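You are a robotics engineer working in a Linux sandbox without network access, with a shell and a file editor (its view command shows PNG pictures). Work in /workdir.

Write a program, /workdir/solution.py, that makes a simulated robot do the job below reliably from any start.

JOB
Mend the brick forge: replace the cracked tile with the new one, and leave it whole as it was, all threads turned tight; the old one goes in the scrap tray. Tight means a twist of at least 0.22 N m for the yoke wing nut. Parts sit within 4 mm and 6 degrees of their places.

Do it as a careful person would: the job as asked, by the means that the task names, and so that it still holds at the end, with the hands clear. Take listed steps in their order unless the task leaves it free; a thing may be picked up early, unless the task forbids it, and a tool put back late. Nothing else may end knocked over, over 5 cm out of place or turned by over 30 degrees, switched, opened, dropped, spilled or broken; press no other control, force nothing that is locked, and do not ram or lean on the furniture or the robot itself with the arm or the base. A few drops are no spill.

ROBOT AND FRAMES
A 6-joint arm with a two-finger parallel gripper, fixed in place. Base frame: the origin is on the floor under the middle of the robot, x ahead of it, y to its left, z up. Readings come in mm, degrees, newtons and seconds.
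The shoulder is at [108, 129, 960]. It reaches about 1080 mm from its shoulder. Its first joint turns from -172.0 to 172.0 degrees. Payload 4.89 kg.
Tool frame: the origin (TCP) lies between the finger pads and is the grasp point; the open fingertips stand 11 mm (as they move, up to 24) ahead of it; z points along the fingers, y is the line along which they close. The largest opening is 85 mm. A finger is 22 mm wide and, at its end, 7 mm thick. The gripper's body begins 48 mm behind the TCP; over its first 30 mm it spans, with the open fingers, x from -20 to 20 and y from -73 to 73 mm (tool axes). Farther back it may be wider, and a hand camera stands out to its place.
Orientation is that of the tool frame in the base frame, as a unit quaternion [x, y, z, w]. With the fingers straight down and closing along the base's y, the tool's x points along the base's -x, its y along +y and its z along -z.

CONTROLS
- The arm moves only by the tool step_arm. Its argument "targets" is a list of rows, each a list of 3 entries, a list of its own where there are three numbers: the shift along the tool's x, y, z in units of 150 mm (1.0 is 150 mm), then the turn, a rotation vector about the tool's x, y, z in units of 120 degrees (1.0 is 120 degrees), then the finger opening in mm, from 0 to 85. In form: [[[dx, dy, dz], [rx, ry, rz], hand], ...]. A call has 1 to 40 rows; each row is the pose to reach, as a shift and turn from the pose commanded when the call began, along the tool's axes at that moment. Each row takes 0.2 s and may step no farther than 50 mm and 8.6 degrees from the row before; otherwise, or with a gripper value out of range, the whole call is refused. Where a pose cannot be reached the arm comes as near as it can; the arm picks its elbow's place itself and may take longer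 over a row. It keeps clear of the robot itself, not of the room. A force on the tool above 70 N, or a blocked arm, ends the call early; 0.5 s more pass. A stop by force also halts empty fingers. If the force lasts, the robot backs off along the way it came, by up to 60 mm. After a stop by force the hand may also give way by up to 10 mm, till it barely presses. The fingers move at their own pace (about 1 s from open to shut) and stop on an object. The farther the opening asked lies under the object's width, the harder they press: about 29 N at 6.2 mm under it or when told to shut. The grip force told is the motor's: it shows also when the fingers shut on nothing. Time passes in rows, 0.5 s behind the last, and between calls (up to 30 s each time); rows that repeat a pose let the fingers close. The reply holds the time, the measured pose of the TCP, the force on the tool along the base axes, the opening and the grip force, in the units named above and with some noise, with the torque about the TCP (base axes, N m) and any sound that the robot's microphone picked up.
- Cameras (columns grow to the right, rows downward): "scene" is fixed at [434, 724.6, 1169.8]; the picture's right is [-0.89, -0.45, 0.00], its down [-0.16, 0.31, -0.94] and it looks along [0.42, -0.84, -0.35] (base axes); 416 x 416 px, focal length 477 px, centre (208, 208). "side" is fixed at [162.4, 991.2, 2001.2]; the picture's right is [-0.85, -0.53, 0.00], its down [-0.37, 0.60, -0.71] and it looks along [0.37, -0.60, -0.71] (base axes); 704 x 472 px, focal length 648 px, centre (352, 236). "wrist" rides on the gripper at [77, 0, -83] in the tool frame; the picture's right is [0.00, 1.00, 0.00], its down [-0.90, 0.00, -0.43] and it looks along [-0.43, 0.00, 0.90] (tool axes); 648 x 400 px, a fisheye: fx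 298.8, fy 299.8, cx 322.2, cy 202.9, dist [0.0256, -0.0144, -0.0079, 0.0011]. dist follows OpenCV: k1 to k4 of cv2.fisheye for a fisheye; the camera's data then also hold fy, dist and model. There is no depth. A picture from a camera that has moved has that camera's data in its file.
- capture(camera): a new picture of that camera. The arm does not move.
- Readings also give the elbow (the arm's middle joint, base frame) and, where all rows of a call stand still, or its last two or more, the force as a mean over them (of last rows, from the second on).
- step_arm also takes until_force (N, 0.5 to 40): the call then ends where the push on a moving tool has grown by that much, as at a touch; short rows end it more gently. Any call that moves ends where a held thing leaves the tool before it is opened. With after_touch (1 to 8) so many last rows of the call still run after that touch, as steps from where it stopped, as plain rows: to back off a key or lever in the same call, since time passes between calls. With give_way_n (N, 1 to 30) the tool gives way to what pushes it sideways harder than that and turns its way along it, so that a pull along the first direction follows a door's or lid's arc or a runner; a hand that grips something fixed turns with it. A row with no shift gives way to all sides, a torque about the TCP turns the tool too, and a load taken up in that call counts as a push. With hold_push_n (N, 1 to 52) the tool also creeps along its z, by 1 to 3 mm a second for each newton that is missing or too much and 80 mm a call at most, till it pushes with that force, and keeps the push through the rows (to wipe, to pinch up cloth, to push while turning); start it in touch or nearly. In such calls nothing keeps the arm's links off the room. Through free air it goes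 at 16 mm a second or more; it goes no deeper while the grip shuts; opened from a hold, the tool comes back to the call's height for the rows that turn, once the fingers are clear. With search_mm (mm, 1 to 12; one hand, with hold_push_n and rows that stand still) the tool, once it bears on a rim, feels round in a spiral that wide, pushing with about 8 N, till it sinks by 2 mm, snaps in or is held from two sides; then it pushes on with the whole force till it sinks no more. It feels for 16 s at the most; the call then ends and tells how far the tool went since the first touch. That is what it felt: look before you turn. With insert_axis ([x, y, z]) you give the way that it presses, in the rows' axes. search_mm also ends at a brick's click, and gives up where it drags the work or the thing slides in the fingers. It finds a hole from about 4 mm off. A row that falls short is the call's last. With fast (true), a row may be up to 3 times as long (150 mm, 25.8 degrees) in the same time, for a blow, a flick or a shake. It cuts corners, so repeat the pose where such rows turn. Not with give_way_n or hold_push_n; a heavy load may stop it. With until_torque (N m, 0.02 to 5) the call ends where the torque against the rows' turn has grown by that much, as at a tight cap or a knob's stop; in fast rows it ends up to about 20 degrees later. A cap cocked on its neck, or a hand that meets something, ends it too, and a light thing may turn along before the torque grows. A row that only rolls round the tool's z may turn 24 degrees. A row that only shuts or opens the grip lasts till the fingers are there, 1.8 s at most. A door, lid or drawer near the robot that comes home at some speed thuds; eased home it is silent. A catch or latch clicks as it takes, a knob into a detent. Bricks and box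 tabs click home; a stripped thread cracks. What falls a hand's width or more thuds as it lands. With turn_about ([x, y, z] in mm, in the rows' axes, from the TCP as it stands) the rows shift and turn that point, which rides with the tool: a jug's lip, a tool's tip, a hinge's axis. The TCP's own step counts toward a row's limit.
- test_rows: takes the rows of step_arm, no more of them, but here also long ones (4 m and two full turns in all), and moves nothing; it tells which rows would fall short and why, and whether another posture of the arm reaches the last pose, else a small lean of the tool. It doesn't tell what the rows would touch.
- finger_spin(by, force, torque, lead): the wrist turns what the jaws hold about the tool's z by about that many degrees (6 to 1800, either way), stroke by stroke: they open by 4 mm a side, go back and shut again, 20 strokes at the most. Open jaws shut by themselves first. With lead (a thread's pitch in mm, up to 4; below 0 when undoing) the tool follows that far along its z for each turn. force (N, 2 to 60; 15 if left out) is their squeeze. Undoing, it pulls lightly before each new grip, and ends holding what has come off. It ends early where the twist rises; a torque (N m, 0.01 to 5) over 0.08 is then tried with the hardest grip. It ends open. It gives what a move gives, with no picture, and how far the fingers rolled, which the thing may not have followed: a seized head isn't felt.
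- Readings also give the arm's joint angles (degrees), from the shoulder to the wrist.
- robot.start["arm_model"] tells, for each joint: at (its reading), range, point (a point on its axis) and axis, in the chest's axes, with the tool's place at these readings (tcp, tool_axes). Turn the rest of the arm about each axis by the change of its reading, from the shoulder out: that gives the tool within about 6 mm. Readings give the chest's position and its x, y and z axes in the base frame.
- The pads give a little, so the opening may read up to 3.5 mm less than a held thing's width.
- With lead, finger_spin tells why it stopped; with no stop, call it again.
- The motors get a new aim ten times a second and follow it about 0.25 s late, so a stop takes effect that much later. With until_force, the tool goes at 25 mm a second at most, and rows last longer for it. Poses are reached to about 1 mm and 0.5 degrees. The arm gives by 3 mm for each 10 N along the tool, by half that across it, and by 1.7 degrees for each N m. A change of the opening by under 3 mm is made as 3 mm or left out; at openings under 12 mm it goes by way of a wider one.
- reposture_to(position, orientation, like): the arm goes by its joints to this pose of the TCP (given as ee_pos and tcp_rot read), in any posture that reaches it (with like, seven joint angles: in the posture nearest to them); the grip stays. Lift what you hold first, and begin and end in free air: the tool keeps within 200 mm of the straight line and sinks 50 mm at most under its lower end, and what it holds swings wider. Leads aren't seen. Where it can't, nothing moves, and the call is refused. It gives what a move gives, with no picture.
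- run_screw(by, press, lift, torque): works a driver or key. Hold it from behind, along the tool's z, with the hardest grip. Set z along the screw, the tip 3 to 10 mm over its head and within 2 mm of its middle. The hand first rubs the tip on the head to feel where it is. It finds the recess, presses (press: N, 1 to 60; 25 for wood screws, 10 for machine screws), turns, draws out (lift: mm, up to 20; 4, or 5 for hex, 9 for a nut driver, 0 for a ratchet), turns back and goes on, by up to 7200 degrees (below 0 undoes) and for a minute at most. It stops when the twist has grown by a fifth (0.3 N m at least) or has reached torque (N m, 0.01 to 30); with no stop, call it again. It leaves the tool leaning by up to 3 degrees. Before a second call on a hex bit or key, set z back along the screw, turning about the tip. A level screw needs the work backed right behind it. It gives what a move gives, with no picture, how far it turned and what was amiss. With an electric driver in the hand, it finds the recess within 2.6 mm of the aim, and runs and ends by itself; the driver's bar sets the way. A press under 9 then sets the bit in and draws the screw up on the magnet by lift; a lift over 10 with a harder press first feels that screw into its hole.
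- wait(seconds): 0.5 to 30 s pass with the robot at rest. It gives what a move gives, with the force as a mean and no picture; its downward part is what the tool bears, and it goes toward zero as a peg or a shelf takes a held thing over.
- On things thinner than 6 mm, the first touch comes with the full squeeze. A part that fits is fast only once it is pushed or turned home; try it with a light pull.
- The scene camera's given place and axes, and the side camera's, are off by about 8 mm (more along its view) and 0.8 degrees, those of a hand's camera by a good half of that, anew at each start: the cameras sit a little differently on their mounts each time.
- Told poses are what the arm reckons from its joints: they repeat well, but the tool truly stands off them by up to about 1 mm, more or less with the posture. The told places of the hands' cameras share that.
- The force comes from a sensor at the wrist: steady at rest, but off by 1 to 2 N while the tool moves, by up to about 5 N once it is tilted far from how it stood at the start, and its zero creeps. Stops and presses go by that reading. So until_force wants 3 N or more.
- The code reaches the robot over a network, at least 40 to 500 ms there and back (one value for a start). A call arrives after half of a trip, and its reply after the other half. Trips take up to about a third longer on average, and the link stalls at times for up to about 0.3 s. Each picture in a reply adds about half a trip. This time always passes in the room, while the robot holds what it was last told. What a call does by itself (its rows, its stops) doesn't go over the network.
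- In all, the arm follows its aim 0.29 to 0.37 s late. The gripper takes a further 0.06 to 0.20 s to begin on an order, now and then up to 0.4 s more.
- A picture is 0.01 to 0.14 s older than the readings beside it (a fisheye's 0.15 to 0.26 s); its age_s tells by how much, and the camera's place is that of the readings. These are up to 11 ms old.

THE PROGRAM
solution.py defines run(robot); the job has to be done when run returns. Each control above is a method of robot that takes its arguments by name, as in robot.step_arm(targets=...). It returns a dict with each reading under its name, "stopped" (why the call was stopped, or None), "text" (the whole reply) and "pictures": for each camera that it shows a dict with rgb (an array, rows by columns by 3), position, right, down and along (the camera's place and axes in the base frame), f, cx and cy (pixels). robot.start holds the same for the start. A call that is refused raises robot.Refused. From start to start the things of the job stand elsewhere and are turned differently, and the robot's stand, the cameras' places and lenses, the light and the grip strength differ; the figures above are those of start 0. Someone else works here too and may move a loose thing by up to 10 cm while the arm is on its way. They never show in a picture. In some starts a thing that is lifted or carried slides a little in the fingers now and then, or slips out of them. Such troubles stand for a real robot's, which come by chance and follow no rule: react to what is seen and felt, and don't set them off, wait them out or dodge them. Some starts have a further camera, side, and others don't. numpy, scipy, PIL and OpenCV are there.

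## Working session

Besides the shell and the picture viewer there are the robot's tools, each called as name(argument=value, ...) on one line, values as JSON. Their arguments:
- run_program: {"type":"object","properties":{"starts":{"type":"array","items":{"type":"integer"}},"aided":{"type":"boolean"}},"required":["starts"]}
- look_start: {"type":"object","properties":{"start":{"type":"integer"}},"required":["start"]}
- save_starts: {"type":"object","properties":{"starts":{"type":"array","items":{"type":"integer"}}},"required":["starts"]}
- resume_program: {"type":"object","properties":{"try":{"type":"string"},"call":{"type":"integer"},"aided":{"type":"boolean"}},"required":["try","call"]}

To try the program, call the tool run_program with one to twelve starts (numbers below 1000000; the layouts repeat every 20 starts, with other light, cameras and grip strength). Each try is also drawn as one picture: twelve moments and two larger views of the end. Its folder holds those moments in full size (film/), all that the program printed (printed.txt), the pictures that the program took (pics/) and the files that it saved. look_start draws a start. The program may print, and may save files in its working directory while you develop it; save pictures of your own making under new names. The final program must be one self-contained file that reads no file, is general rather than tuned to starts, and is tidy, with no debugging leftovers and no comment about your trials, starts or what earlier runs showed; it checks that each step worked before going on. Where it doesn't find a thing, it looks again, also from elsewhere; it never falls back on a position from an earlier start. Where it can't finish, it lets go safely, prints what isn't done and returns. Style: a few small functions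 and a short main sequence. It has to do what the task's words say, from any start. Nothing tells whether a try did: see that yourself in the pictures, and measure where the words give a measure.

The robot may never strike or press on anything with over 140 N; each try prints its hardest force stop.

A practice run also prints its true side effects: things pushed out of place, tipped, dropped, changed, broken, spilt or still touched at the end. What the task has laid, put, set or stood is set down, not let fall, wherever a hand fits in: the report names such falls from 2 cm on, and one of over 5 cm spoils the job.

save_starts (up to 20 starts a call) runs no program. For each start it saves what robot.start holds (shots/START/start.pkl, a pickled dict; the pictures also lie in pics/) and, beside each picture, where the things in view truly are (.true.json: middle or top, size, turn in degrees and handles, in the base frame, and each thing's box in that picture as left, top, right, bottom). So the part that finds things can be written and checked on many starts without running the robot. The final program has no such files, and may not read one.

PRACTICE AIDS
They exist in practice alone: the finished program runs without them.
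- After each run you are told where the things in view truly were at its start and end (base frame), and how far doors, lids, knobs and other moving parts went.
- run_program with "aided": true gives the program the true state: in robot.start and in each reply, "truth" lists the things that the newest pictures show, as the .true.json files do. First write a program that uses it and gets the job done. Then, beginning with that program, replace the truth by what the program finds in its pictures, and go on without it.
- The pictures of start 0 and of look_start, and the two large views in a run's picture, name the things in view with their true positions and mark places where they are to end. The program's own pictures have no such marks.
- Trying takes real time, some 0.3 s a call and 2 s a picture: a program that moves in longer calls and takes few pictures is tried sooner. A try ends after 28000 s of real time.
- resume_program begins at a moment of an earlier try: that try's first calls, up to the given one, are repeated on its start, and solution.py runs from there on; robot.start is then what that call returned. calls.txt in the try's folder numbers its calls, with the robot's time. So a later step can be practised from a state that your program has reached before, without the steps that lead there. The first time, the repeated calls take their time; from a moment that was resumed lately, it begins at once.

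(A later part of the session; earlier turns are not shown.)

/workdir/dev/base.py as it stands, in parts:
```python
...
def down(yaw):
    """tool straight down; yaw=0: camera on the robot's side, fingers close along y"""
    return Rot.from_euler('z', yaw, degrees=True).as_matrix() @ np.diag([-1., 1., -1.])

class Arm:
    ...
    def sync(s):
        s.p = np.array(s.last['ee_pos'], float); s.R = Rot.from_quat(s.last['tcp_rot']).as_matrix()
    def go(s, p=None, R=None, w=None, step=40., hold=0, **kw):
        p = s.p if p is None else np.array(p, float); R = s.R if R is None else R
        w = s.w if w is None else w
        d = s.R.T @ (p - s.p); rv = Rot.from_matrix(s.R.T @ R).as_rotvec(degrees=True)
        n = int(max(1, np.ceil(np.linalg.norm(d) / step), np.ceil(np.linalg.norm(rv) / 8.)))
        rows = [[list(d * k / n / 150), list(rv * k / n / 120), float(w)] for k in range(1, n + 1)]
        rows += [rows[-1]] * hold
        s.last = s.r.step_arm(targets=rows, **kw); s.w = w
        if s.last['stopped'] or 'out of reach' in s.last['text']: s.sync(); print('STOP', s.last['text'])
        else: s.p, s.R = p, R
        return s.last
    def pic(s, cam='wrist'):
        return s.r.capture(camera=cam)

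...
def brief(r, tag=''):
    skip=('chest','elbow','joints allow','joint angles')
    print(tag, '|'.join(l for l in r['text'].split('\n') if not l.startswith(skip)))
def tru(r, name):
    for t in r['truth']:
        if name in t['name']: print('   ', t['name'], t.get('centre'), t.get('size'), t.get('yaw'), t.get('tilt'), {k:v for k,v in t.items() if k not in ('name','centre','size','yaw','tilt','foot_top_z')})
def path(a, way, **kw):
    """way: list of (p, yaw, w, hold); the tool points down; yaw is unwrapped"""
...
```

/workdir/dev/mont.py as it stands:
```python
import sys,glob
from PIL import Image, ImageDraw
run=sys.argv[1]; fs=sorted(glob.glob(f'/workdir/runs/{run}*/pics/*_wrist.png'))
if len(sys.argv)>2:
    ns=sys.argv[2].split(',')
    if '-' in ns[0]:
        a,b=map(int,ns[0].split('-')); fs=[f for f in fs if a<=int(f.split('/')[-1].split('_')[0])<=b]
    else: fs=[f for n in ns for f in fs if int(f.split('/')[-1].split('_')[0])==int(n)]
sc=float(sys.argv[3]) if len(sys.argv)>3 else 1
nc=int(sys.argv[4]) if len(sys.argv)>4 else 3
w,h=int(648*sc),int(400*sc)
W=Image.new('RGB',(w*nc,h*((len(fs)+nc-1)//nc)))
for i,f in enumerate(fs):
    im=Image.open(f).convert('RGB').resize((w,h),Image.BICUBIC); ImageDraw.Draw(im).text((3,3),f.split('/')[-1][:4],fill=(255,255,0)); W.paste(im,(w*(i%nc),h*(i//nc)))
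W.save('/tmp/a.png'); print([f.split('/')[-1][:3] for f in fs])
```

```bash
cd /workdir/runs/006*; grep "^lift\|^yoke\|^roof\|^back\|^wall\|^down" printed.txt | sed 's/tcp_rot[^|]*|//; s/contact_force[^|]*|//' | cut -c1-150; cd ../../dev;  python3 mont.py 006 1-500 0.6 5
```

```text
down time: 219.3|ee_pos: [590.6, 215.3, 766.5]|ft_torque: [-0.09, 0.0, 0.0]|gripper_width: 15.7|grip_force: 32.4|stopped in row 6: the force on the to
down time: 361.4|ee_pos: [589.1, 164.4, 766.0]|ft_torque: [0.08, -0.07, 0.01]|gripper_width: 15.7|grip_force: 32.8|stopped in row 7: the force on the 
yoke time: 383.4|ee_pos: [760.7, 86.7, 894.6]|mean force: [-0.66, -0.24, 1.43]|ft_torque: [0.04, -0.12, -0.01]|gripper_width: 46.1|grip_force: 31.9
lift time: 387.0|ee_pos: [762.0, 86.7, 943.8]|mean force: [-0.41, -0.01, -3.48]|ft_torque: [-0.01, -0.07, 0.01]|gripper_width: 46.1|grip_force: 33.3
down time: 394.9|ee_pos: [601.3, -129.7, 765.0]|ft_torque: [0.06, -0.03, 0.0]|gripper_width: 46.1|grip_force: 32.2|stopped in row 7: the force on the 
roof time: 422.3|ee_pos: [759.0, 86.3, 901.7]|mean force: [0.08, -0.4, 0.98]|ft_torque: [-0.02, 0.04, 0.0]|gripper_width: 30.1|grip_force: 32.3
lift time: 425.6|ee_pos: [760.0, 86.4, 944.5]|mean force: [-0.13, -0.05, -3.43]|ft_torque: [0.01, -0.02, -0.02]|gripper_width: 30.1|grip_force: 32.9
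down time: 433.3|ee_pos: [849.4, 300.5, 795.7]|ft_torque: [0.08, -0.04, 0.04]|gripper_width: 30.1|grip_force: 32.8|stopped in row 7: the force on the 
back time: 458.2|ee_pos: [820.2, 86.6, 845.3]|mean force: [0.08, -0.21, 0.66]|ft_torque: [-0.01, 0.0, 0.02]|gripper_width: 28.2|grip_force: 32.6
lift time: 462.5|ee_pos: [820.2, 86.3, 915.1]|mean force: [-0.47, 0.3, 0.44]|ft_torque: [-0.05, -0.01, -0.02]|gripper_width: 28.2|grip_force: 33.0
down time: 469.7|ee_pos: [899.2, -40.3, 799.8]|ft_torque: [0.02, -0.06, 0.01]|gripper_width: 28.2|grip_force: 32.6|stopped in row 6: the force on the 
wall time: 487.8|ee_pos: [730.1, 125.1, 841.7]|mean force: [-0.28, -0.08, 1.17]|ft_torque: [-0.01, 0.06, -0.06]|gripper_width: 32.0|grip_force: 32.8
lift time: 490.9|ee_pos: [729.7, 125.0, 879.5]|mean force: [0.06, 0.08, -2.19]|ft_torque: [-0.02, 0.13, -0.02]|gripper_width: 32.0|grip_force: 32.9
down time: 499.2|ee_pos: [729.4, 400.1, 816.0]|ft_torque: [0.09, 0.1, -0.01]|gripper_width: 32.0|grip_force: 33.0|stopped in row 7: the force on the t
wall time: 523.3|ee_pos: [729.1, 46.9, 841.7]|mean force: [0.55, -0.64, 0.93]|ft_torque: [0.06, 0.2, 0.02]|gripper_width: 32.0|grip_force: 33.0
lift time: 526.5|ee_pos: [729.0, 47.4, 879.5]|mean force: [-0.08, -0.21, -2.72]|ft_torque: [0.03, 0.08, -0.03]|gripper_width: 32.0|grip_force: 32.4
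down time: 535.6|ee_pos: [598.8, 20.3, 815.8]|ft_torque: [-0.04, -0.05, 0.01]|gripper_width: 32.0|grip_force: 32.9|stopped in row 7: the force on the 
lift time: 564.2|ee_pos: [759.8, 86.3, 829.9]|mean force: [-0.2, 0.05, -2.91]|ft_torque: [-0.01, 0.01, 0.0]|gripper_width: 57.9|grip_force: 32.4
down time: 572.5|ee_pos: [759.9, -134.5, 769.2]|ft_torque: [-0.01, 0.01, -0.01]|gripper_width: 57.9|grip_force: 32.3|stopped in row 7: the force on th
['157', '159', '226', '228', '230', '234', '236', '239', '241', '250', '252', '254', '257', '259', '261', '266', '268', '277', '280', '282', '285', '287', '291', '293', '302', '307', '309', '318', '320', '324', '327', '335', '337', '339', '344', '346', '354', '356', '359', '361', '363', '365', '367', '369', '372']
```

View /tmp/a.png

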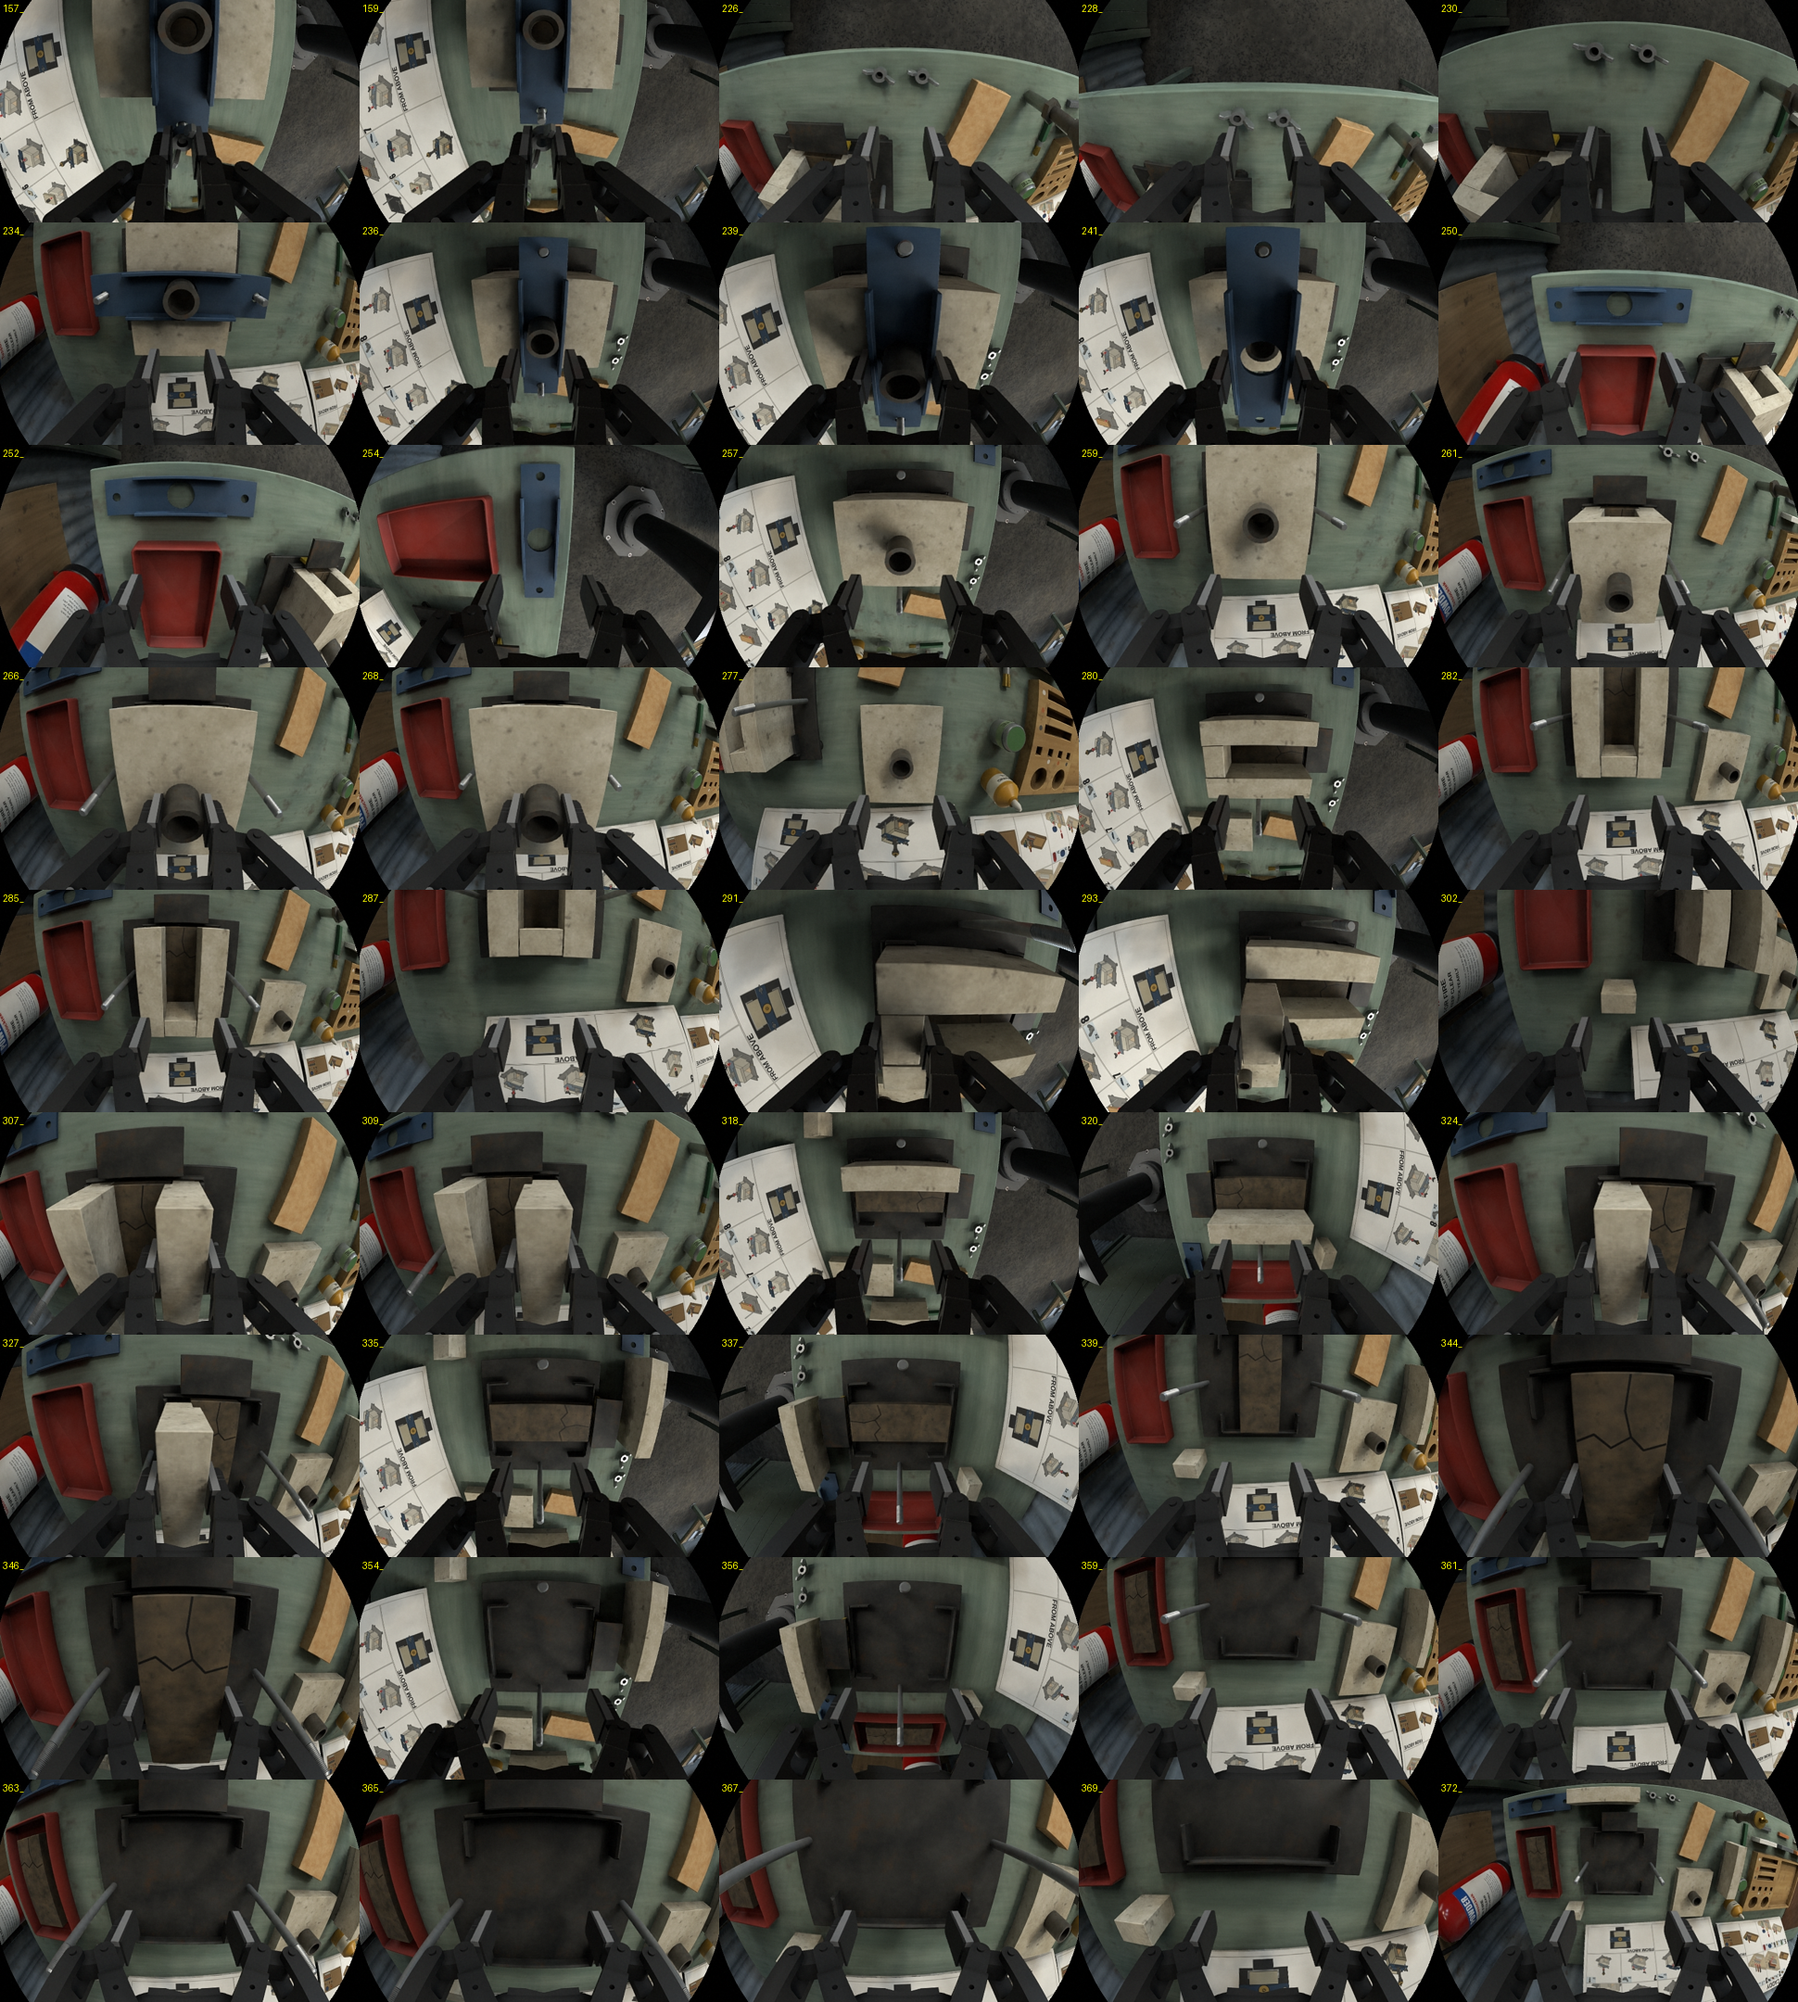

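```bash
cd /workdir/runs/006*/pics; python3 -c "
from PIL import Image
g=lambda im:im.point(lambda v:255*min(1,(v/160))**0.7)
W=Image.new('RGB',(1800,1350))
W.paste(g(Image.open('365_wrist.png').crop((130,20,530,200)).resize((1000,450),Image.BICUBIC)),(0,0))
W.paste(g(Image.open('369_wrist.png').crop((130,40,530,220)).resize((1000,450),Image.BICUBIC)),(0,450))
W.paste(Image.open('252_wrist.png').crop((175,40,475,150)).resize((1000,367),Image.BICUBIC),(0,900))
W.paste(Image.open('230_wrist.png').crop((240,60,420,130)).resize((800,311),Image.BICUBIC),(1000,0))
W.paste(Image.open('228_wrist.png').crop((240,185,410,245)).resize((800,282),Image.BICUBIC),(1000,311))
W.paste(Image.open('309_wrist.png').crop((200,90,420,200)).resize((800,400),Image.BICUBIC),(1000,593))
W.paste(Image.open('159_wrist.png').crop((270,180,400,300)).resize((390,360),Image.BICUBIC).point(lambda v:255*min(1,(v/160))**0.7),(1000,993))
W.paste(Image.open('../../003_start15/pics/059_wrist.png').crop((270,215,400,300)).resize((410,268),Image.BICUBIC),(1390,993))
W.save('/tmp/c.png')
"
```

```text
(no output)
```

View /tmp/c.png

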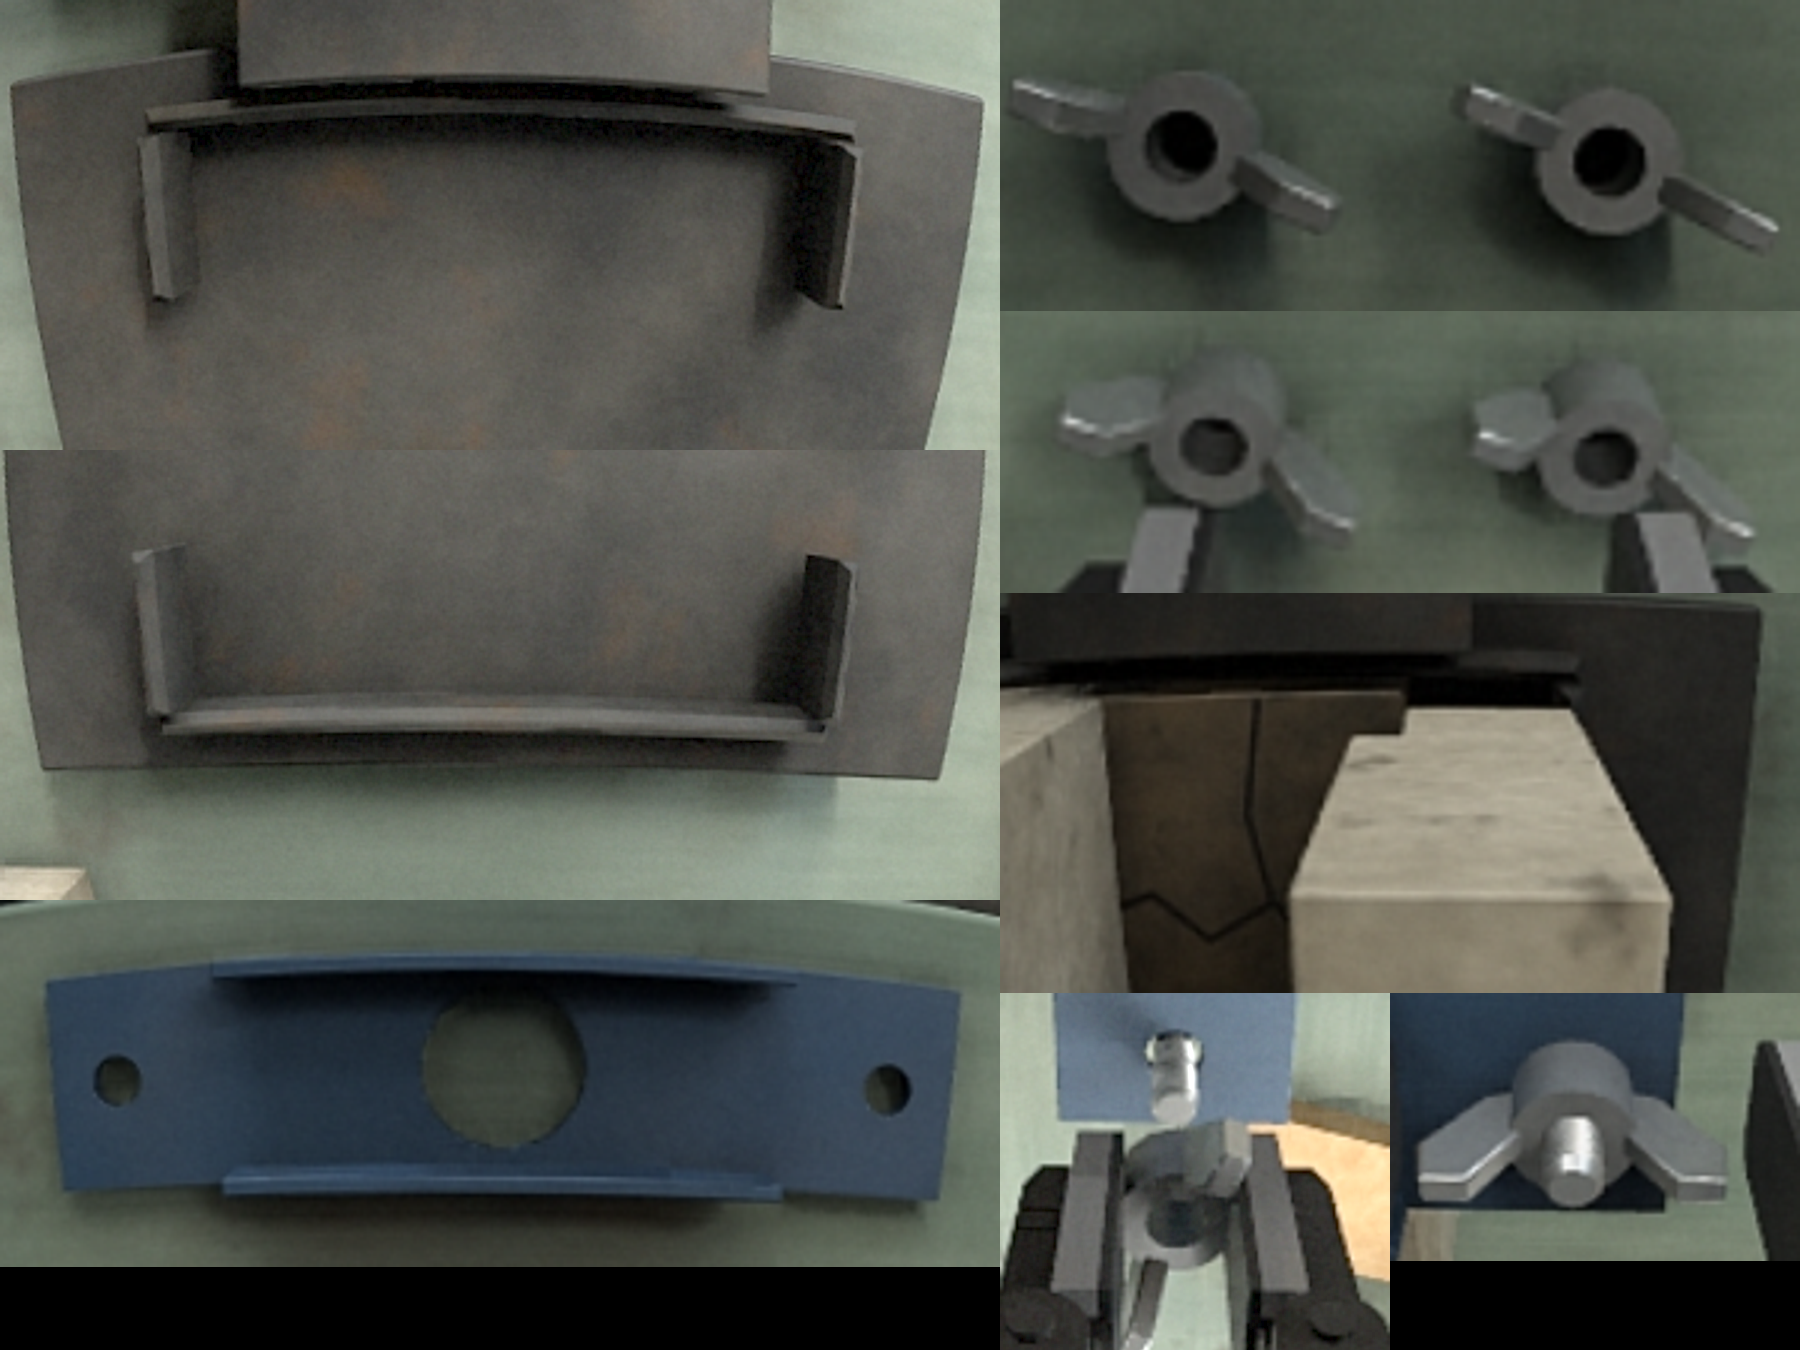

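```bash
cd /workdir/dev; tail -1 ../runs/006*/calls.txt; python3 - <<'E'
s=open('base.py').read()
s=s.replace("s.sync(); print('STOP', s.last['text'])","s.sync()")
s=s.replace("skip=('chest','elbow','joints allow','joint angles')","skip=('chest','elbow','joints allow','joint angles','tcp_rot','grip_force')")
s=s.replace("print(tag, '|'.join(l for l in r['text'].split('\\n') if not l.startswith(skip)))","print(tag, '|'.join(l[:70] for l in r['text'].split('\\n') if not l.startswith(skip)).replace('contact_force','F').replace('mean force','Fm').replace('ft_torque','T').replace('gripper_width','w').replace('ee_pos','p').replace('the force on the tool changed by as much as was ask','F'))")
open('base.py','w').write(s)
E
cat > ex5.py <<'E'
def run(robot):
    a = Arm(robot)
    c = np.array([760.2, 86, 0])
    def carry(tag, src, yaw, w, dst, yaw2, zfree, top=1000):
        a.go([src[0], src[1], top], down(yaw), w=w); a.go([src[0], src[1], src[2] + 40]); a.go(src, step=15, hold=1)
        brief(a.go(w=0, hold=1), tag); a.go([src[0], src[1], top]); a.go([dst[0], dst[1], top], down(yaw2)); a.go([dst[0], dst[1], zfree], hold=2)
        a.pic()
        brief(a.go([dst[0], dst[1], dst[2] - 5], step=5, until_force=6), 'down %s' % dst[2])
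        a.go(w=w, hold=1); a.go([dst[0], dst[1], top]); tru(a.pic(), tag)
    carry('new tile', [671, 290, 765], -16, 72, c + [0, 0, 791], 0, 812)
    carry('wall', [599, 22, 816], 90, 46, c + [-30, -39, 842], 0, 868)
    carry('wall', [730, 400.5, 816], 0, 46, c + [-30, 39, 842], 0, 868)
    carry('back', [899, -40.5, 799], 90, 44, c + [60.5, 0, 845], 90, 910)
    carry('roof', [850, 300.5, 796], 0, 50, c + [0, 0, 902], 0, 912)
    carry('yoke', [601, -130, 765], 90, 62, c + [0, 0, 895], 90, 936)
    a.go([590, 215.5, 1000], down(90), w=34); a.go([590, 215.5, 800]); a.go([590, 215.5, 766], step=15, hold=1)
    brief(a.go(w=0, hold=1), 'nut'); a.go([590, 215.5, 1000]); a.go(c + [0, 80, 1000]); a.go(c + [0, 80, 927], hold=2); a.pic()
E
cat base.py ex5.py > ../solution.py
```

```text
322 602.2 s capture
```

resume_program(try="006_start15", call=322, aided=true)

```text
start 15: the program ran to its end; ended at 734 s after 80 calls; force stops 0; side effects: kiln nut is still touched; picture: runs/007_start15/film.png
truly, at the start (base frame, mm): brick forge frame middle [743.0, 86.0, 818.0], turned -90.0 degrees; new tile middle [671.0, 290.0, 750.0], turned 74.0 degrees; stepped wall brick middle [760.0, 47.0, 806.0], turned -90.0 degrees; stepped wall brick middle [760.0, 125.0, 806.0], turned 90.0 degrees; roof brick middle [760.0, 86.0, 876.0], turned -90.0 degrees; clamp yoke middle [760.0, 86.0, 879.0], turned -90.0 degrees; gas burner tube middle [760.0, 86.0, 935.0], turned -90.0 degrees; yoke wing nut middle [761.0, 166.0, 886.0], turned -90.0 degrees; yoke wing nut middle [760.0, 6.0, 886.0], turned -90.0 degrees; cracked tile middle [760.0, 86.0, 776.0], turned -90.0 degrees; scrap tray top [760.0, -135.0, 744.0], turned -90.0 degrees; scrap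 tray middle [760.0, -135.0, 755.0], turned -90.0 degrees; fire extinguisher middle [849.0, -425.0, 859.0], turned 180.0 degrees
truly, at the end (base frame, mm): brick forge frame middle [743.0, 86.0, 818.0], turned -90.0 degrees; new tile middle [761.0, 87.0, 776.0], turned 90.0 degrees; stepped wall brick middle [760.0, 44.0, 807.0], turned -90.0 degrees; stepped wall brick middle [758.0, 407.0, 780.0], turned 87.0 degrees; back brick middle [767.0, 209.0, 754.0], turned -81.0 degrees; roof brick middle [760.0, 115.0, 831.0], turned -90.0 degrees; clamp yoke middle [760.0, 85.0, 874.0], turned -90.0 degrees; gas burner tube middle [610.0, 390.0, 821.0], turned -90.0 degrees; yoke wing nut middle [760.0, 165.0, 912.0], turned 68.0 degrees; yoke wing nut middle [589.0, 166.0, 751.0], turned 67.0 degrees; cracked tile middle [760.0, -134.0, 754.0], turned -90.0 degrees; scrap tray top [760.0, -135.0, 744.0], turned -90.0 degrees; brick forge leaflet middle [1052.0, 197.0, 873.0], turned -86.0 degrees; polishing paste pot middle [805.0, 465.0, 764.0], turned -90.0 degrees; scrap tray middle [760.0, -135.0, 755.0], turned -90.0 degrees; honing oil bottle middle [890.0, 465.0, 790.0], turned -90.0 degrees
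new tile time: 611.3|p: [671.7, 290.0, 764.9]|F: [0.2, -0.4, 0.9]|Fm: [-0.48, -0.02, 1.28]|T: [0.13, 0.19, -0.01]|w: 57.9
down 791.0 time: 619.7|p: [760.7, 86.1, 793.3]|F: [-0.4, -0.1, -0.3]|T: [0.01, -0.08, 0.02]|w: 57.9|stopped in row 6: Fe
    new tile [761.0, 87.0, 776.0] [58.0, 150.0, 20.0] 90.0 0 {}
wall time: 631.4|p: [598.7, 21.5, 815.4]|F: [0.1, -0.1, 1.2]|Fm: [-0.17, -0.1, 1.21]|T: [0.03, 0.05, -0.03]|w: 32.0
down 842.0 time: 641.0|p: [729.9, 46.9, 841.7]|F: [0.1, 0.2, -1.1]|T: [-0.03, 0.08, 0.02]|w: 32.0|stopped in row 7: Fe
    stepped wall brick [760.0, 48.0, 806.0] [32.0, 150.0, 80.0] -90.0 0 {}
    stepped wall brick [760.0, 400.0, 780.0] [32.0, 150.0, 80.0] 90.0 0 {}
wall time: 651.7|p: [730.5, 400.2, 814.9]|F: [0.0, -0.3, 0.3]|Fm: [-0.53, -0.24, 0.56]|T: [0.02, -0.05, -0.04]|w: 32.0
down 842.0 time: 659.8|p: [730.3, 124.9, 836.1]|F: [0.4, 0.2, 0.9]|T: [-0.01, 0.08, 0.0]|w: 0.0
    stepped wall brick [760.0, 48.0, 806.0] [32.0, 150.0, 80.0] -90.0 0 {}
    stepped wall brick [758.0, 407.0, 780.0] [32.0, 150.0, 80.0] 87.0 0 {}
back time: 672.7|p: [899.2, -40.1, 798.3]|F: [0.3, -0.2, 0.9]|Fm: [0.12, -0.13, 0.87]|T: [0.05, 0.04, 0.02]|w: 28.2
down 845.0 time: 679.6|p: [820.7, 86.0, 904.1]|F: [0.8, -0.1, 1.3]|T: [0.0, 0.1, 0.0]|w: 28.2|stopped in row 4: Fe
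    back brick [767.0, 209.0, 754.0] [45.0, 28.0, 59.0] -81.0 90 {}
roof time: 690.9|p: [850.8, 300.7, 796.2]|F: [-0.9, 1.1, 2.2]|Fm: [-0.39, 0.88, 1.59]|T: [0.03, 0.04, -0.01]|w: 30.1
down 902.0 time: 698.4|p: [760.4, 86.1, 902.1]|F: [-0.3, -0.2, -1.7]|T: [0.02, -0.05, 0.02]|w: 30.1|stopped in row 3: Fe
    roof brick [760.0, 116.0, 831.0] [110.0, 150.0, 60.0] -90.0 49 {}
yoke time: 710.0|p: [600.1, -128.6, 764.4]|F: [-0.2, 0.0, 0.8]|Fm: [0.49, 0.08, 0.95]|T: [-0.14, -0.09, 0.04]|w: 46.1
down 895.0 time: 718.7|p: [759.8, 85.6, 891.0]|F: [-0.1, -0.4, 0.8]|T: [-0.07, 0.01, 0.0]|w: 46.1
    clamp yoke [760.0, 85.0, 874.0] [190.0, 46.0, 18.0] -90.0 5 {}
    yoke wing nut [590.0, 216.0, 751.0] [40.0, 17.0, 22.0] 68.0 0 {}
    yoke wing nut [589.0, 166.0, 751.0] [40.0, 17.0, 22.0] 67.0 0 {}
nut time: 728.8|p: [589.6, 216.8, 767.6]|F: [0.1, 0.3, 1.2]|Fm: [0.11, 0.56, 1.16]|T: [-0.04, 0.02, 0.03]|w: 15.7
```

```bash
tail -1 /workdir/runs/007*/calls.txt; cd /workdir/runs/007*; head -22 printed.txt
```

```text
402 734.3 s capture
new tile time: 611.3|p: [671.7, 290.0, 764.9]|F: [0.2, -0.4, 0.9]|Fm: [-0.48, -0.02, 1.28]|T: [0.13, 0.19, -0.01]|w: 57.9
down 791.0 time: 619.7|p: [760.7, 86.1, 793.3]|F: [-0.4, -0.1, -0.3]|T: [0.01, -0.08, 0.02]|w: 57.9|stopped in row 6: Fe
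    new tile [761.0, 87.0, 776.0] [58.0, 150.0, 20.0] 90.0 0 {}
wall time: 631.4|p: [598.7, 21.5, 815.4]|F: [0.1, -0.1, 1.2]|Fm: [-0.17, -0.1, 1.21]|T: [0.03, 0.05, -0.03]|w: 32.0
down 842.0 time: 641.0|p: [729.9, 46.9, 841.7]|F: [0.1, 0.2, -1.1]|T: [-0.03, 0.08, 0.02]|w: 32.0|stopped in row 7: Fe
    stepped wall brick [760.0, 48.0, 806.0] [32.0, 150.0, 80.0] -90.0 0 {}
    stepped wall brick [760.0, 400.0, 780.0] [32.0, 150.0, 80.0] 90.0 0 {}
wall time: 651.7|p: [730.5, 400.2, 814.9]|F: [0.0, -0.3, 0.3]|Fm: [-0.53, -0.24, 0.56]|T: [0.02, -0.05, -0.04]|w: 32.0
down 842.0 time: 659.8|p: [730.3, 124.9, 836.1]|F: [0.4, 0.2, 0.9]|T: [-0.01, 0.08, 0.0]|w: 0.0
    stepped wall brick [760.0, 48.0, 806.0] [32.0, 150.0, 80.0] -90.0 0 {}
    stepped wall brick [758.0, 407.0, 780.0] [32.0, 150.0, 80.0] 87.0 0 {}
back time: 672.7|p: [899.2, -40.1, 798.3]|F: [0.3, -0.2, 0.9]|Fm: [0.12, -0.13, 0.87]|T: [0.05, 0.04, 0.02]|w: 28.2
down 845.0 time: 679.6|p: [820.7, 86.0, 904.1]|F: [0.8, -0.1, 1.3]|T: [0.0, 0.1, 0.0]|w: 28.2|stopped in row 4: Fe
    back brick [767.0, 209.0, 754.0] [45.0, 28.0, 59.0] -81.0 90 {}
roof time: 690.9|p: [850.8, 300.7, 796.2]|F: [-0.9, 1.1, 2.2]|Fm: [-0.39, 0.88, 1.59]|T: [0.03, 0.04, -0.01]|w: 30.1
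down 902.0 time: 698.4|p: [760.4, 86.1, 902.1]|F: [-0.3, -0.2, -1.7]|T: [0.02, -0.05, 0.02]|w: 30.1|stopped in row 3: Fe
    roof brick [760.0, 116.0, 831.0] [110.0, 150.0, 60.0] -90.0 49 {}
yoke time: 710.0|p: [600.1, -128.6, 764.4]|F: [-0.2, 0.0, 0.8]|Fm: [0.49, 0.08, 0.95]|T: [-0.14, -0.09, 0.04]|w: 46.1
down 895.0 time: 718.7|p: [759.8, 85.6, 891.0]|F: [-0.1, -0.4, 0.8]|T: [-0.07, 0.01, 0.0]|w: 46.1
    clamp yoke [760.0, 85.0, 874.0] [190.0, 46.0, 18.0] -90.0 5 {}
    yoke wing nut [590.0, 216.0, 751.0] [40.0, 17.0, 22.0] 68.0 0 {}
    yoke wing nut [589.0, 166.0, 751.0] [40.0, 17.0, 22.0] 67.0 0 {}
```

```bash
cd /workdir/dev; sed -n 345,358p ../runs/007*/calls.txt; cat > ex6.py <<'E'
def run(robot):
    a = Arm(robot); a.w = 0
    brief(robot.start, 'start')
    r = a.go([730, 400.5, 1000]); print(r['text'], r['stopped']); tru(a.pic(), 'wall')
    for k in range(6):
        if a.last['gripper_width'] < 5:
            a.go([730, 400.5, 900], w=50); t = [t for t in a.pic()['truth'] if 'wall' in t['name'] and t['centre'][1] > 300][0]; print(t)
            p = np.array(t['centre']) + down(t['yaw'] - 90) @ [30, 0, -36]
            a.go(p + [0, 0, 40], down(t['yaw'] - 90)); a.go(p, step=15, hold=1); brief(a.go(w=0, hold=1), 'grip')
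        else:
            brief(a.go([730, 400.5, 830])); brief(a.go([730, 400.5, 805], step=5, until_force=5)); a.go(w=46, hold=1); brief(a.go(w=0, hold=1), 'grip')
        brief(a.go(a.p + [0, 0, 15], step=10, hold=1), 'l1')
        brief(a.go(a.p + [0, 0, 170]), 'l2'); 
E
cat base.py ex6.py > ../solution.py
```

```text
345 644.2 s step_arm
346 644.2 s capture
347 646.9 s step_arm
348 648.5 s step_arm
349 650.1 s step_arm
350 651.7 s step_arm
351 653.3 s step_arm
352 655.5 s step_arm
353 657.5 s step_arm
354 657.6 s capture
355 659.8 s step_arm
356 662.2 s step_arm
357 664.0 s step_arm
358 664.1 s capture
```

resume_program(try="007_start15", call=350, aided=true)

```text
start 15: the program ran to its end; ended at 714 s after 38 calls; force stops 0; side effects: kiln wall is still touched; picture: runs/008_start15/film.png
truly, at the start (base frame, mm): brick forge frame middle [743.0, 86.0, 818.0], turned -90.0 degrees; new tile middle [671.0, 290.0, 750.0], turned 74.0 degrees; stepped wall brick middle [760.0, 47.0, 806.0], turned -90.0 degrees; stepped wall brick middle [760.0, 125.0, 806.0], turned 90.0 degrees; roof brick middle [760.0, 86.0, 876.0], turned -90.0 degrees; clamp yoke middle [760.0, 86.0, 879.0], turned -90.0 degrees; gas burner tube middle [760.0, 86.0, 935.0], turned -90.0 degrees; yoke wing nut middle [761.0, 166.0, 886.0], turned -90.0 degrees; yoke wing nut middle [760.0, 6.0, 886.0], turned -90.0 degrees; cracked tile middle [760.0, 86.0, 776.0], turned -90.0 degrees; scrap tray top [760.0, -135.0, 744.0], turned -90.0 degrees; scrap tray middle [760.0, -135.0, 755.0], turned -90.0 degrees; fire extinguisher middle [849.0, -425.0, 859.0], turned 180.0 degrees
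truly, at the end (base frame, mm): brick forge frame middle [743.0, 86.0, 818.0], turned -90.0 degrees; new tile middle [760.0, 87.0, 776.0], turned 90.0 degrees; stepped wall brick middle [759.0, 48.0, 806.0], turned -90.0 degrees; stepped wall brick middle [757.0, 401.0, 965.0], turned 90.0 degrees; back brick middle [899.0, -41.0, 769.0], turned -90.0 degrees; roof brick middle [849.0, 301.0, 770.0], turned -90.0 degrees; clamp yoke middle [601.0, -130.0, 749.0], turned -90.0 degrees; gas burner tube middle [610.0, 390.0, 821.0], turned -90.0 degrees; yoke wing nut middle [590.0, 216.0, 751.0], turned 68.0 degrees; yoke wing nut middle [589.0, 166.0, 751.0], turned 67.0 degrees; cracked tile middle [760.0, -134.0, 754.0], turned -90.0 degrees; scrap tray top [760.0, -135.0, 744.0], turned -90.0 degrees; polishing paste pot middle [805.0, 465.0, 764.0], turned -90.0 degrees; brass wire brush middle [674.0, 465.0, 746.0], turned -180.0 degrees; honing oil bottle middle [890.0, 465.0, 790.0], turned -90.0 degrees; fine bench stone middle [660.0, 555.0, 761.0], turned -90.0 degrees
32.0
 time: 666.0|p: [729.5, 400.8, 829.7]|F: [0.4, 0.6, -2.3]|T: [-0.06, 0.14, 0.02]|w: 32.0
 time: 667.8|p: [729.7, 400.7, 817.8]|F: [-0.1, 0.0, -0.7]|T: [0.06, 0.21, 0.0]|w: 32.0|stopped in row 6: Fe
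grip time: 671.0|p: [729.7, 400.7, 817.8]|F: [0.3, -0.1, 1.8]|Fm: [0.07, -0.32, 0.79]|T: [0.04, 0.25, 0.01]|w: 32.0
l1 time: 672.4|p: [729.4, 400.5, 832.4]|F: [0.6, 0.0, -2.7]|T: [0.02, 0.16, -0.02]|w: 32.0
l2 time: 674.2|p: [729.7, 401.0, 1002.7]|F: [-0.1, -0.1, -2.7]|T: [0.03, 0.1, -0.02]|w: 32.0
 time: 676.0|p: [729.9, 400.3, 829.8]|F: [0.4, 0.1, -2.2]|T: [0.0, 0.16, 0.01]|w: 32.0
 time: 677.7|p: [729.9, 400.3, 817.8]|F: [0.4, -0.4, -1.1]|T: [0.11, 0.05, 0.03]|w: 32.0|stopped in row 6: Fe
grip time: 680.9|p: [729.8, 400.3, 817.9]|F: [0.9, -0.1, 1.1]|Fm: [0.12, -0.22, 1.57]|T: [0.06, -0.04, 0.01]|w: 32.0
l1 time: 682.3|p: [729.8, 400.3, 832.5]|F: [-0.8, -0.1, -3.4]|T: [0.01, -0.03, -0.02]|w: 32.0
l2 time: 684.1|p: [729.8, 400.5, 1002.3]|F: [-0.1, 0.4, -2.4]|T: [-0.06, 0.08, -0.01]|w: 32.0
 time: 685.9|p: [729.6, 400.9, 830.0]|F: [-0.3, -0.3, -1.5]|T: [0.05, 0.05, 0.02]|w: 32.0
 time: 687.6|p: [729.8, 401.0, 817.9]|F: [0.0, 0.2, -1.9]|T: [0.01, 0.0, 0.01]|w: 32.0|stopped in row 6: Fe
grip time: 690.8|p: [729.7, 400.9, 818.0]|F: [-0.3, -0.1, 1.1]|Fm: [-0.29, 0.0, 0.98]|T: [0.07, -0.3, 0.01]|w: 32.0
l1 time: 692.2|p: [730.0, 400.9, 833.0]|F: [-0.3, -0.2, -2.5]|T: [0.05, 0.05, -0.02]|w: 32.0
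l2 time: 694.0|p: [729.9, 400.8, 1002.5]|F: [0.0, -0.5, -2.2]|T: [0.07, 0.1, -0.01]|w: 32.0
 time: 695.8|p: [730.1, 400.5, 829.6]|F: [0.3, 0.1, -2.2]|T: [-0.01, 0.13, 0.02]|w: 32.0
 time: 697.5|p: [730.3, 400.3, 817.8]|F: [-0.7, -0.2, -0.4]|T: [0.05, -0.04, 0.02]|w: 32.0|stopped in row 6: Fe
grip time: 700.7|p: [730.2, 400.2, 817.8]|F: [-1.5, 0.0, 1.4]|Fm: [-0.76, -0.31, 1.8]|T: [0.0, -0.15, 0.0]|w: 32.0
l1 time: 702.1|p: [730.1, 400.4, 833.4]|F: [0.4, 0.1, -2.9]|T: [0.0, 0.15, -0.02]|w: 32.0
l2 time: 703.9|p: [730.4, 400.3, 1002.5]|F: [0.3, -0.1, -3.1]|T: [0.02, 0.14, -0.02]|w: 32.0
 time: 705.6|p: [729.4, 400.5, 829.7]|F: [-0.3, 0.0, -2.4]|T: [0.0, 0.06, 0.01]|w: 32.0
 time: 706.9|p: [729.7, 400.7, 825.0]|F: [-0.6, 0.1, -2.4]|T: [0.0, 0.01, 0.01]|w: 32.0|stopped in row 3: Fe
grip time: 710.3|p: [729.7, 400.5, 826.2]|F: [0.2, 0.2, 0.4]|Fm: [-0.16, 0.2, 0.16]|T: [0.01, 0.12, 0.01]|w: 32.0
l1 time: 711.7|p: [729.5, 400.4, 841.4]|F: [-0.2, 0.1, -2.7]|T: [-0.03, 0.06, -0.02]|w: 32.0
l2 time: 713.5|p: [729.4, 400.4, 1011.2]|F: [0.2, -0.2, -2.3]|T: [0.03, 0.12, -0.02]|w: 32.0
```

```bash
cd /workdir/runs/008*; head -24 printed.txt; cd ../007*; ls film; python3 -c "
from PIL import Image
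import glob
fs=sorted(glob.glob('film/*.png'))
print(Image.open(fs[0]).size)
"; cd ../../dev; python3 mont.py 007 373-420 0.7 4
```

```text
start time: 651.7|p: [730.5, 400.7, 817.5]|F: [-0.5, -1.0, 1.6]|Fm: [-0.11, -0.5, 1.35]|T: [0.0, 0.1, 0.04]|w: 32.0
time: 653.5
ee_pos: [729.8, 400.4, 1000.0]
tcp_rot: [0.0, 1.0, -0.002, -0.003]
contact_force: [-0.2, 0.8, -2.3]
ft_torque: [-0.08, 0.05, -0.02]
gripper_width: 32.0
grip_force: 32.7
joint angles: [21.0, 41.2, 0.0, 54.2, 95.1, 90.1, 21.0]
elbow: [319.1, 107.0, 1279.9]
joints allow a turn about the tool's z of: [150.0, -190.0]
chest position: [0.1, 0.2, 960.3]
chest axes: [[1.0, 0.0, -0.0001], [0.0, 1.0, 0.0], [0.0001, 0.0, 1.0]] None
    stepped wall brick [759.0, 48.0, 806.0] [32.0, 150.0, 80.0] -90.0 0 {}
    stepped wall brick [760.0, 401.0, 963.0] [32.0, 150.0, 80.0] 90.0 0 {}
 time: 655.5|p: [730.0, 400.2, 829.7]|F: [-0.4, 0.6, -1.5]|T: [-0.06, 0.04, 0.01]|w: 32.0
 time: 657.3|p: [730.0, 400.0, 817.5]|F: [-0.9, 0.6, -0.8]|T: [-0.05, -0.03, 0.0]|w: 32.0|stopped in row 6: Fe
grip time: 661.0|p: [729.9, 399.9, 817.7]|F: [0.2, 0.2, 0.6]|Fm: [-0.42, 0.04, 1.07]|T: [0.05, -0.14, -0.01]|w: 32.0
l1 time: 662.4|p: [729.7, 399.8, 832.3]|F: [-0.1, 0.3, -3.6]|T: [-0.03, 0.09, -0.02]|w: 32.0
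l2 time: 664.2|p: [729.5, 400.4, 1002.2]|F: [-0.5, 0.3, -2.0]|T: [-0.03, 0.02, -0.01]|w: 32.0
 time: 666.0|p: [729.5, 400.8, 829.7]|F: [0.4, 0.6, -2.3]|T: [-0.06, 0.14, 0.02]|w: 32.0
 time: 667.8|p: [729.7, 400.7, 817.8]|F: [-0.1, 0.0, -0.7]|T: [0.06, 0.21, 0.0]|w: 32.0|stopped in row 6: Fe
grip time: 671.0|p: [729.7, 400.7, 817.8]|F: [0.3, -0.1, 1.8]|Fm: [0.07, -0.32, 0.79]|T: [0.04, 0.25, 0.01]|w: 32.0
l1 time: 672.4|p: [729.4, 400.5, 832.4]|F: [0.6, 0.0, -2.7]|T: [0.02, 0.16, -0.02]|w: 32.0
00_210s.png
01_235s.png
02_264s.png
03_297s.png
04_331s.png
05_371s.png
06_435s.png
07_489s.png
08_543s.png
09_603s.png
10_671s.png
11_734s.png
(640, 400)
['374', '382', '386', '395', '399', '407', '411', '420']
```

View /tmp/a.png

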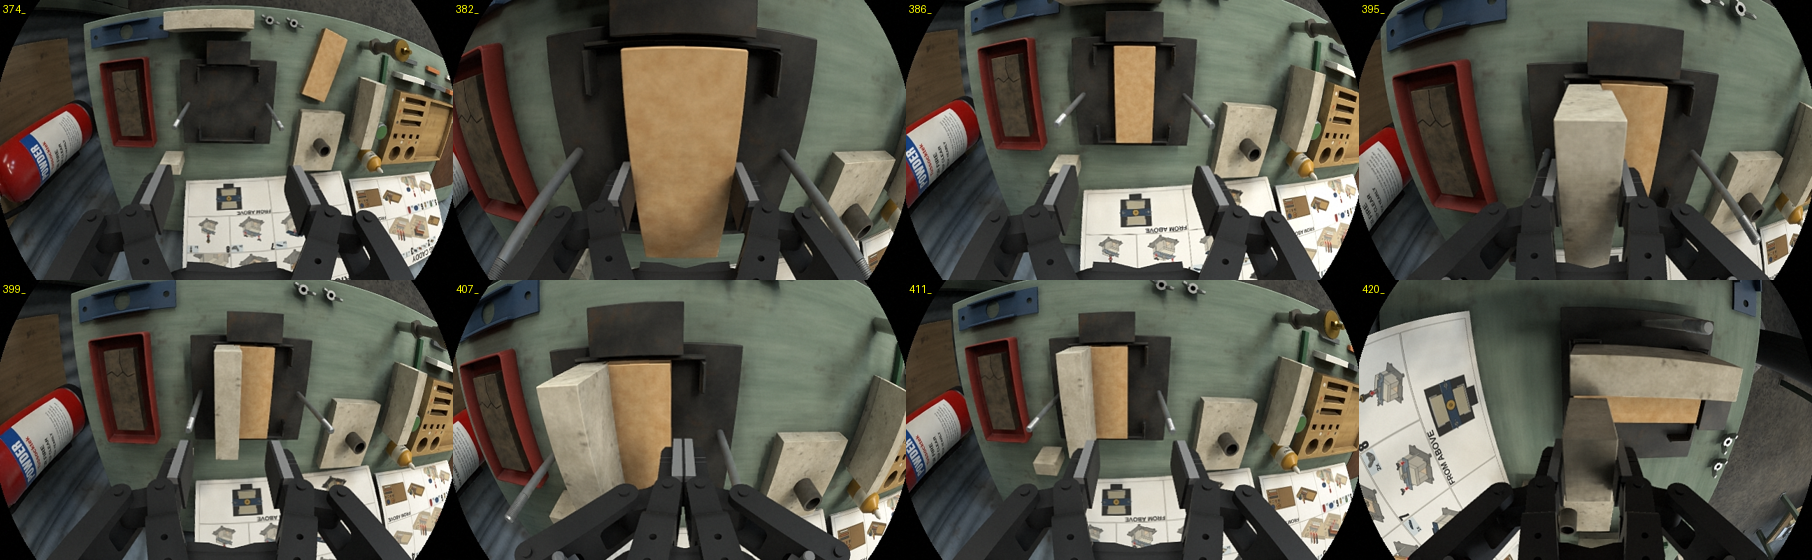

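```bash
cd /workdir/dev; cat > ex7.py <<'E'
def run(robot):
    a = Arm(robot); a.w = 0; a.yaw = 90
    n = np.array([760.5, 165.7, 0])
    a.go(n + [0, 0, 926], down(90), step=5, hold=2)
    def servo(p, tag=''):
        out = []
        for k in range(4):
            a.sync(); a.go(p, down(90), hold=1); e = np.array(a.last['ee_pos']) - p; out.append(e.round(1).tolist())
            if np.abs(e[:2]).max() < 0.21: break
        print('servo', tag, out)
    for off in [(0, 0), (1, 0), (0, 1), (-1.6, 0), (0, -1.6), (2.2, 0)]:
        servo(n + [off[0], off[1], 925], off)
        brief(a.go(a.p + [0, 0, -20], step=4, until_force=6), 'down'); tru(a.pic(), 'nut')
        a.go(n + [off[0], off[1], 925], step=6)
    servo(n + [2, 2, 923])
    r = robot.step_arm(targets=[[[0, 0, 0], [0, 0, 0], 0]] * 5, hold_push_n=8, search_mm=4); print(r['text']); a.last = r; a.sync(); tru(a.pic(), 'nut')
    brief(a.go(a.p + [0, 0, -20], step=4, until_force=4), 'down')
    n[:2] = a.p[:2]; z = a.p[2]; a.R = down(90)
    for k in range(18):
        y = 90
        for j in range(1 if k < 11 else 4):
            y -= 180 if k < 11 else 45
            brief(path(a, [(a.p - [0, 0, .6 if k < 11 else .15], a.yaw, 0, 0), (a.p - [0, 0, .6 if k < 11 else .15], y, 0, 2)], until_torque=0.25), 'turn %d %d' % (k, y))
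            if a.last['stopped']: break
        tru(a.pic(), 'nut')
        if a.last['stopped']: print(a.last['text']); break
        z = a.last['ee_pos'][2]
        path(a, [(a.p, -90, 34, 0), (n + [0, 0, z + 26], -90, 34, 1), (n + [0, 0, z + 26], 90, 34, 1), (n + [0, 0, z], 90, 34, 1), (n + [0, 0, z], 90, 0, 1)])
    for k in range(4):
        brief(path(a, [(a.p, a.yaw - 3, 0, 3)]), 'more %.1f' % a.yaw); tru(a.pic(), 'nut')
E
cat base.py ex7.py > ../solution.py
```

```text
(no output)
```

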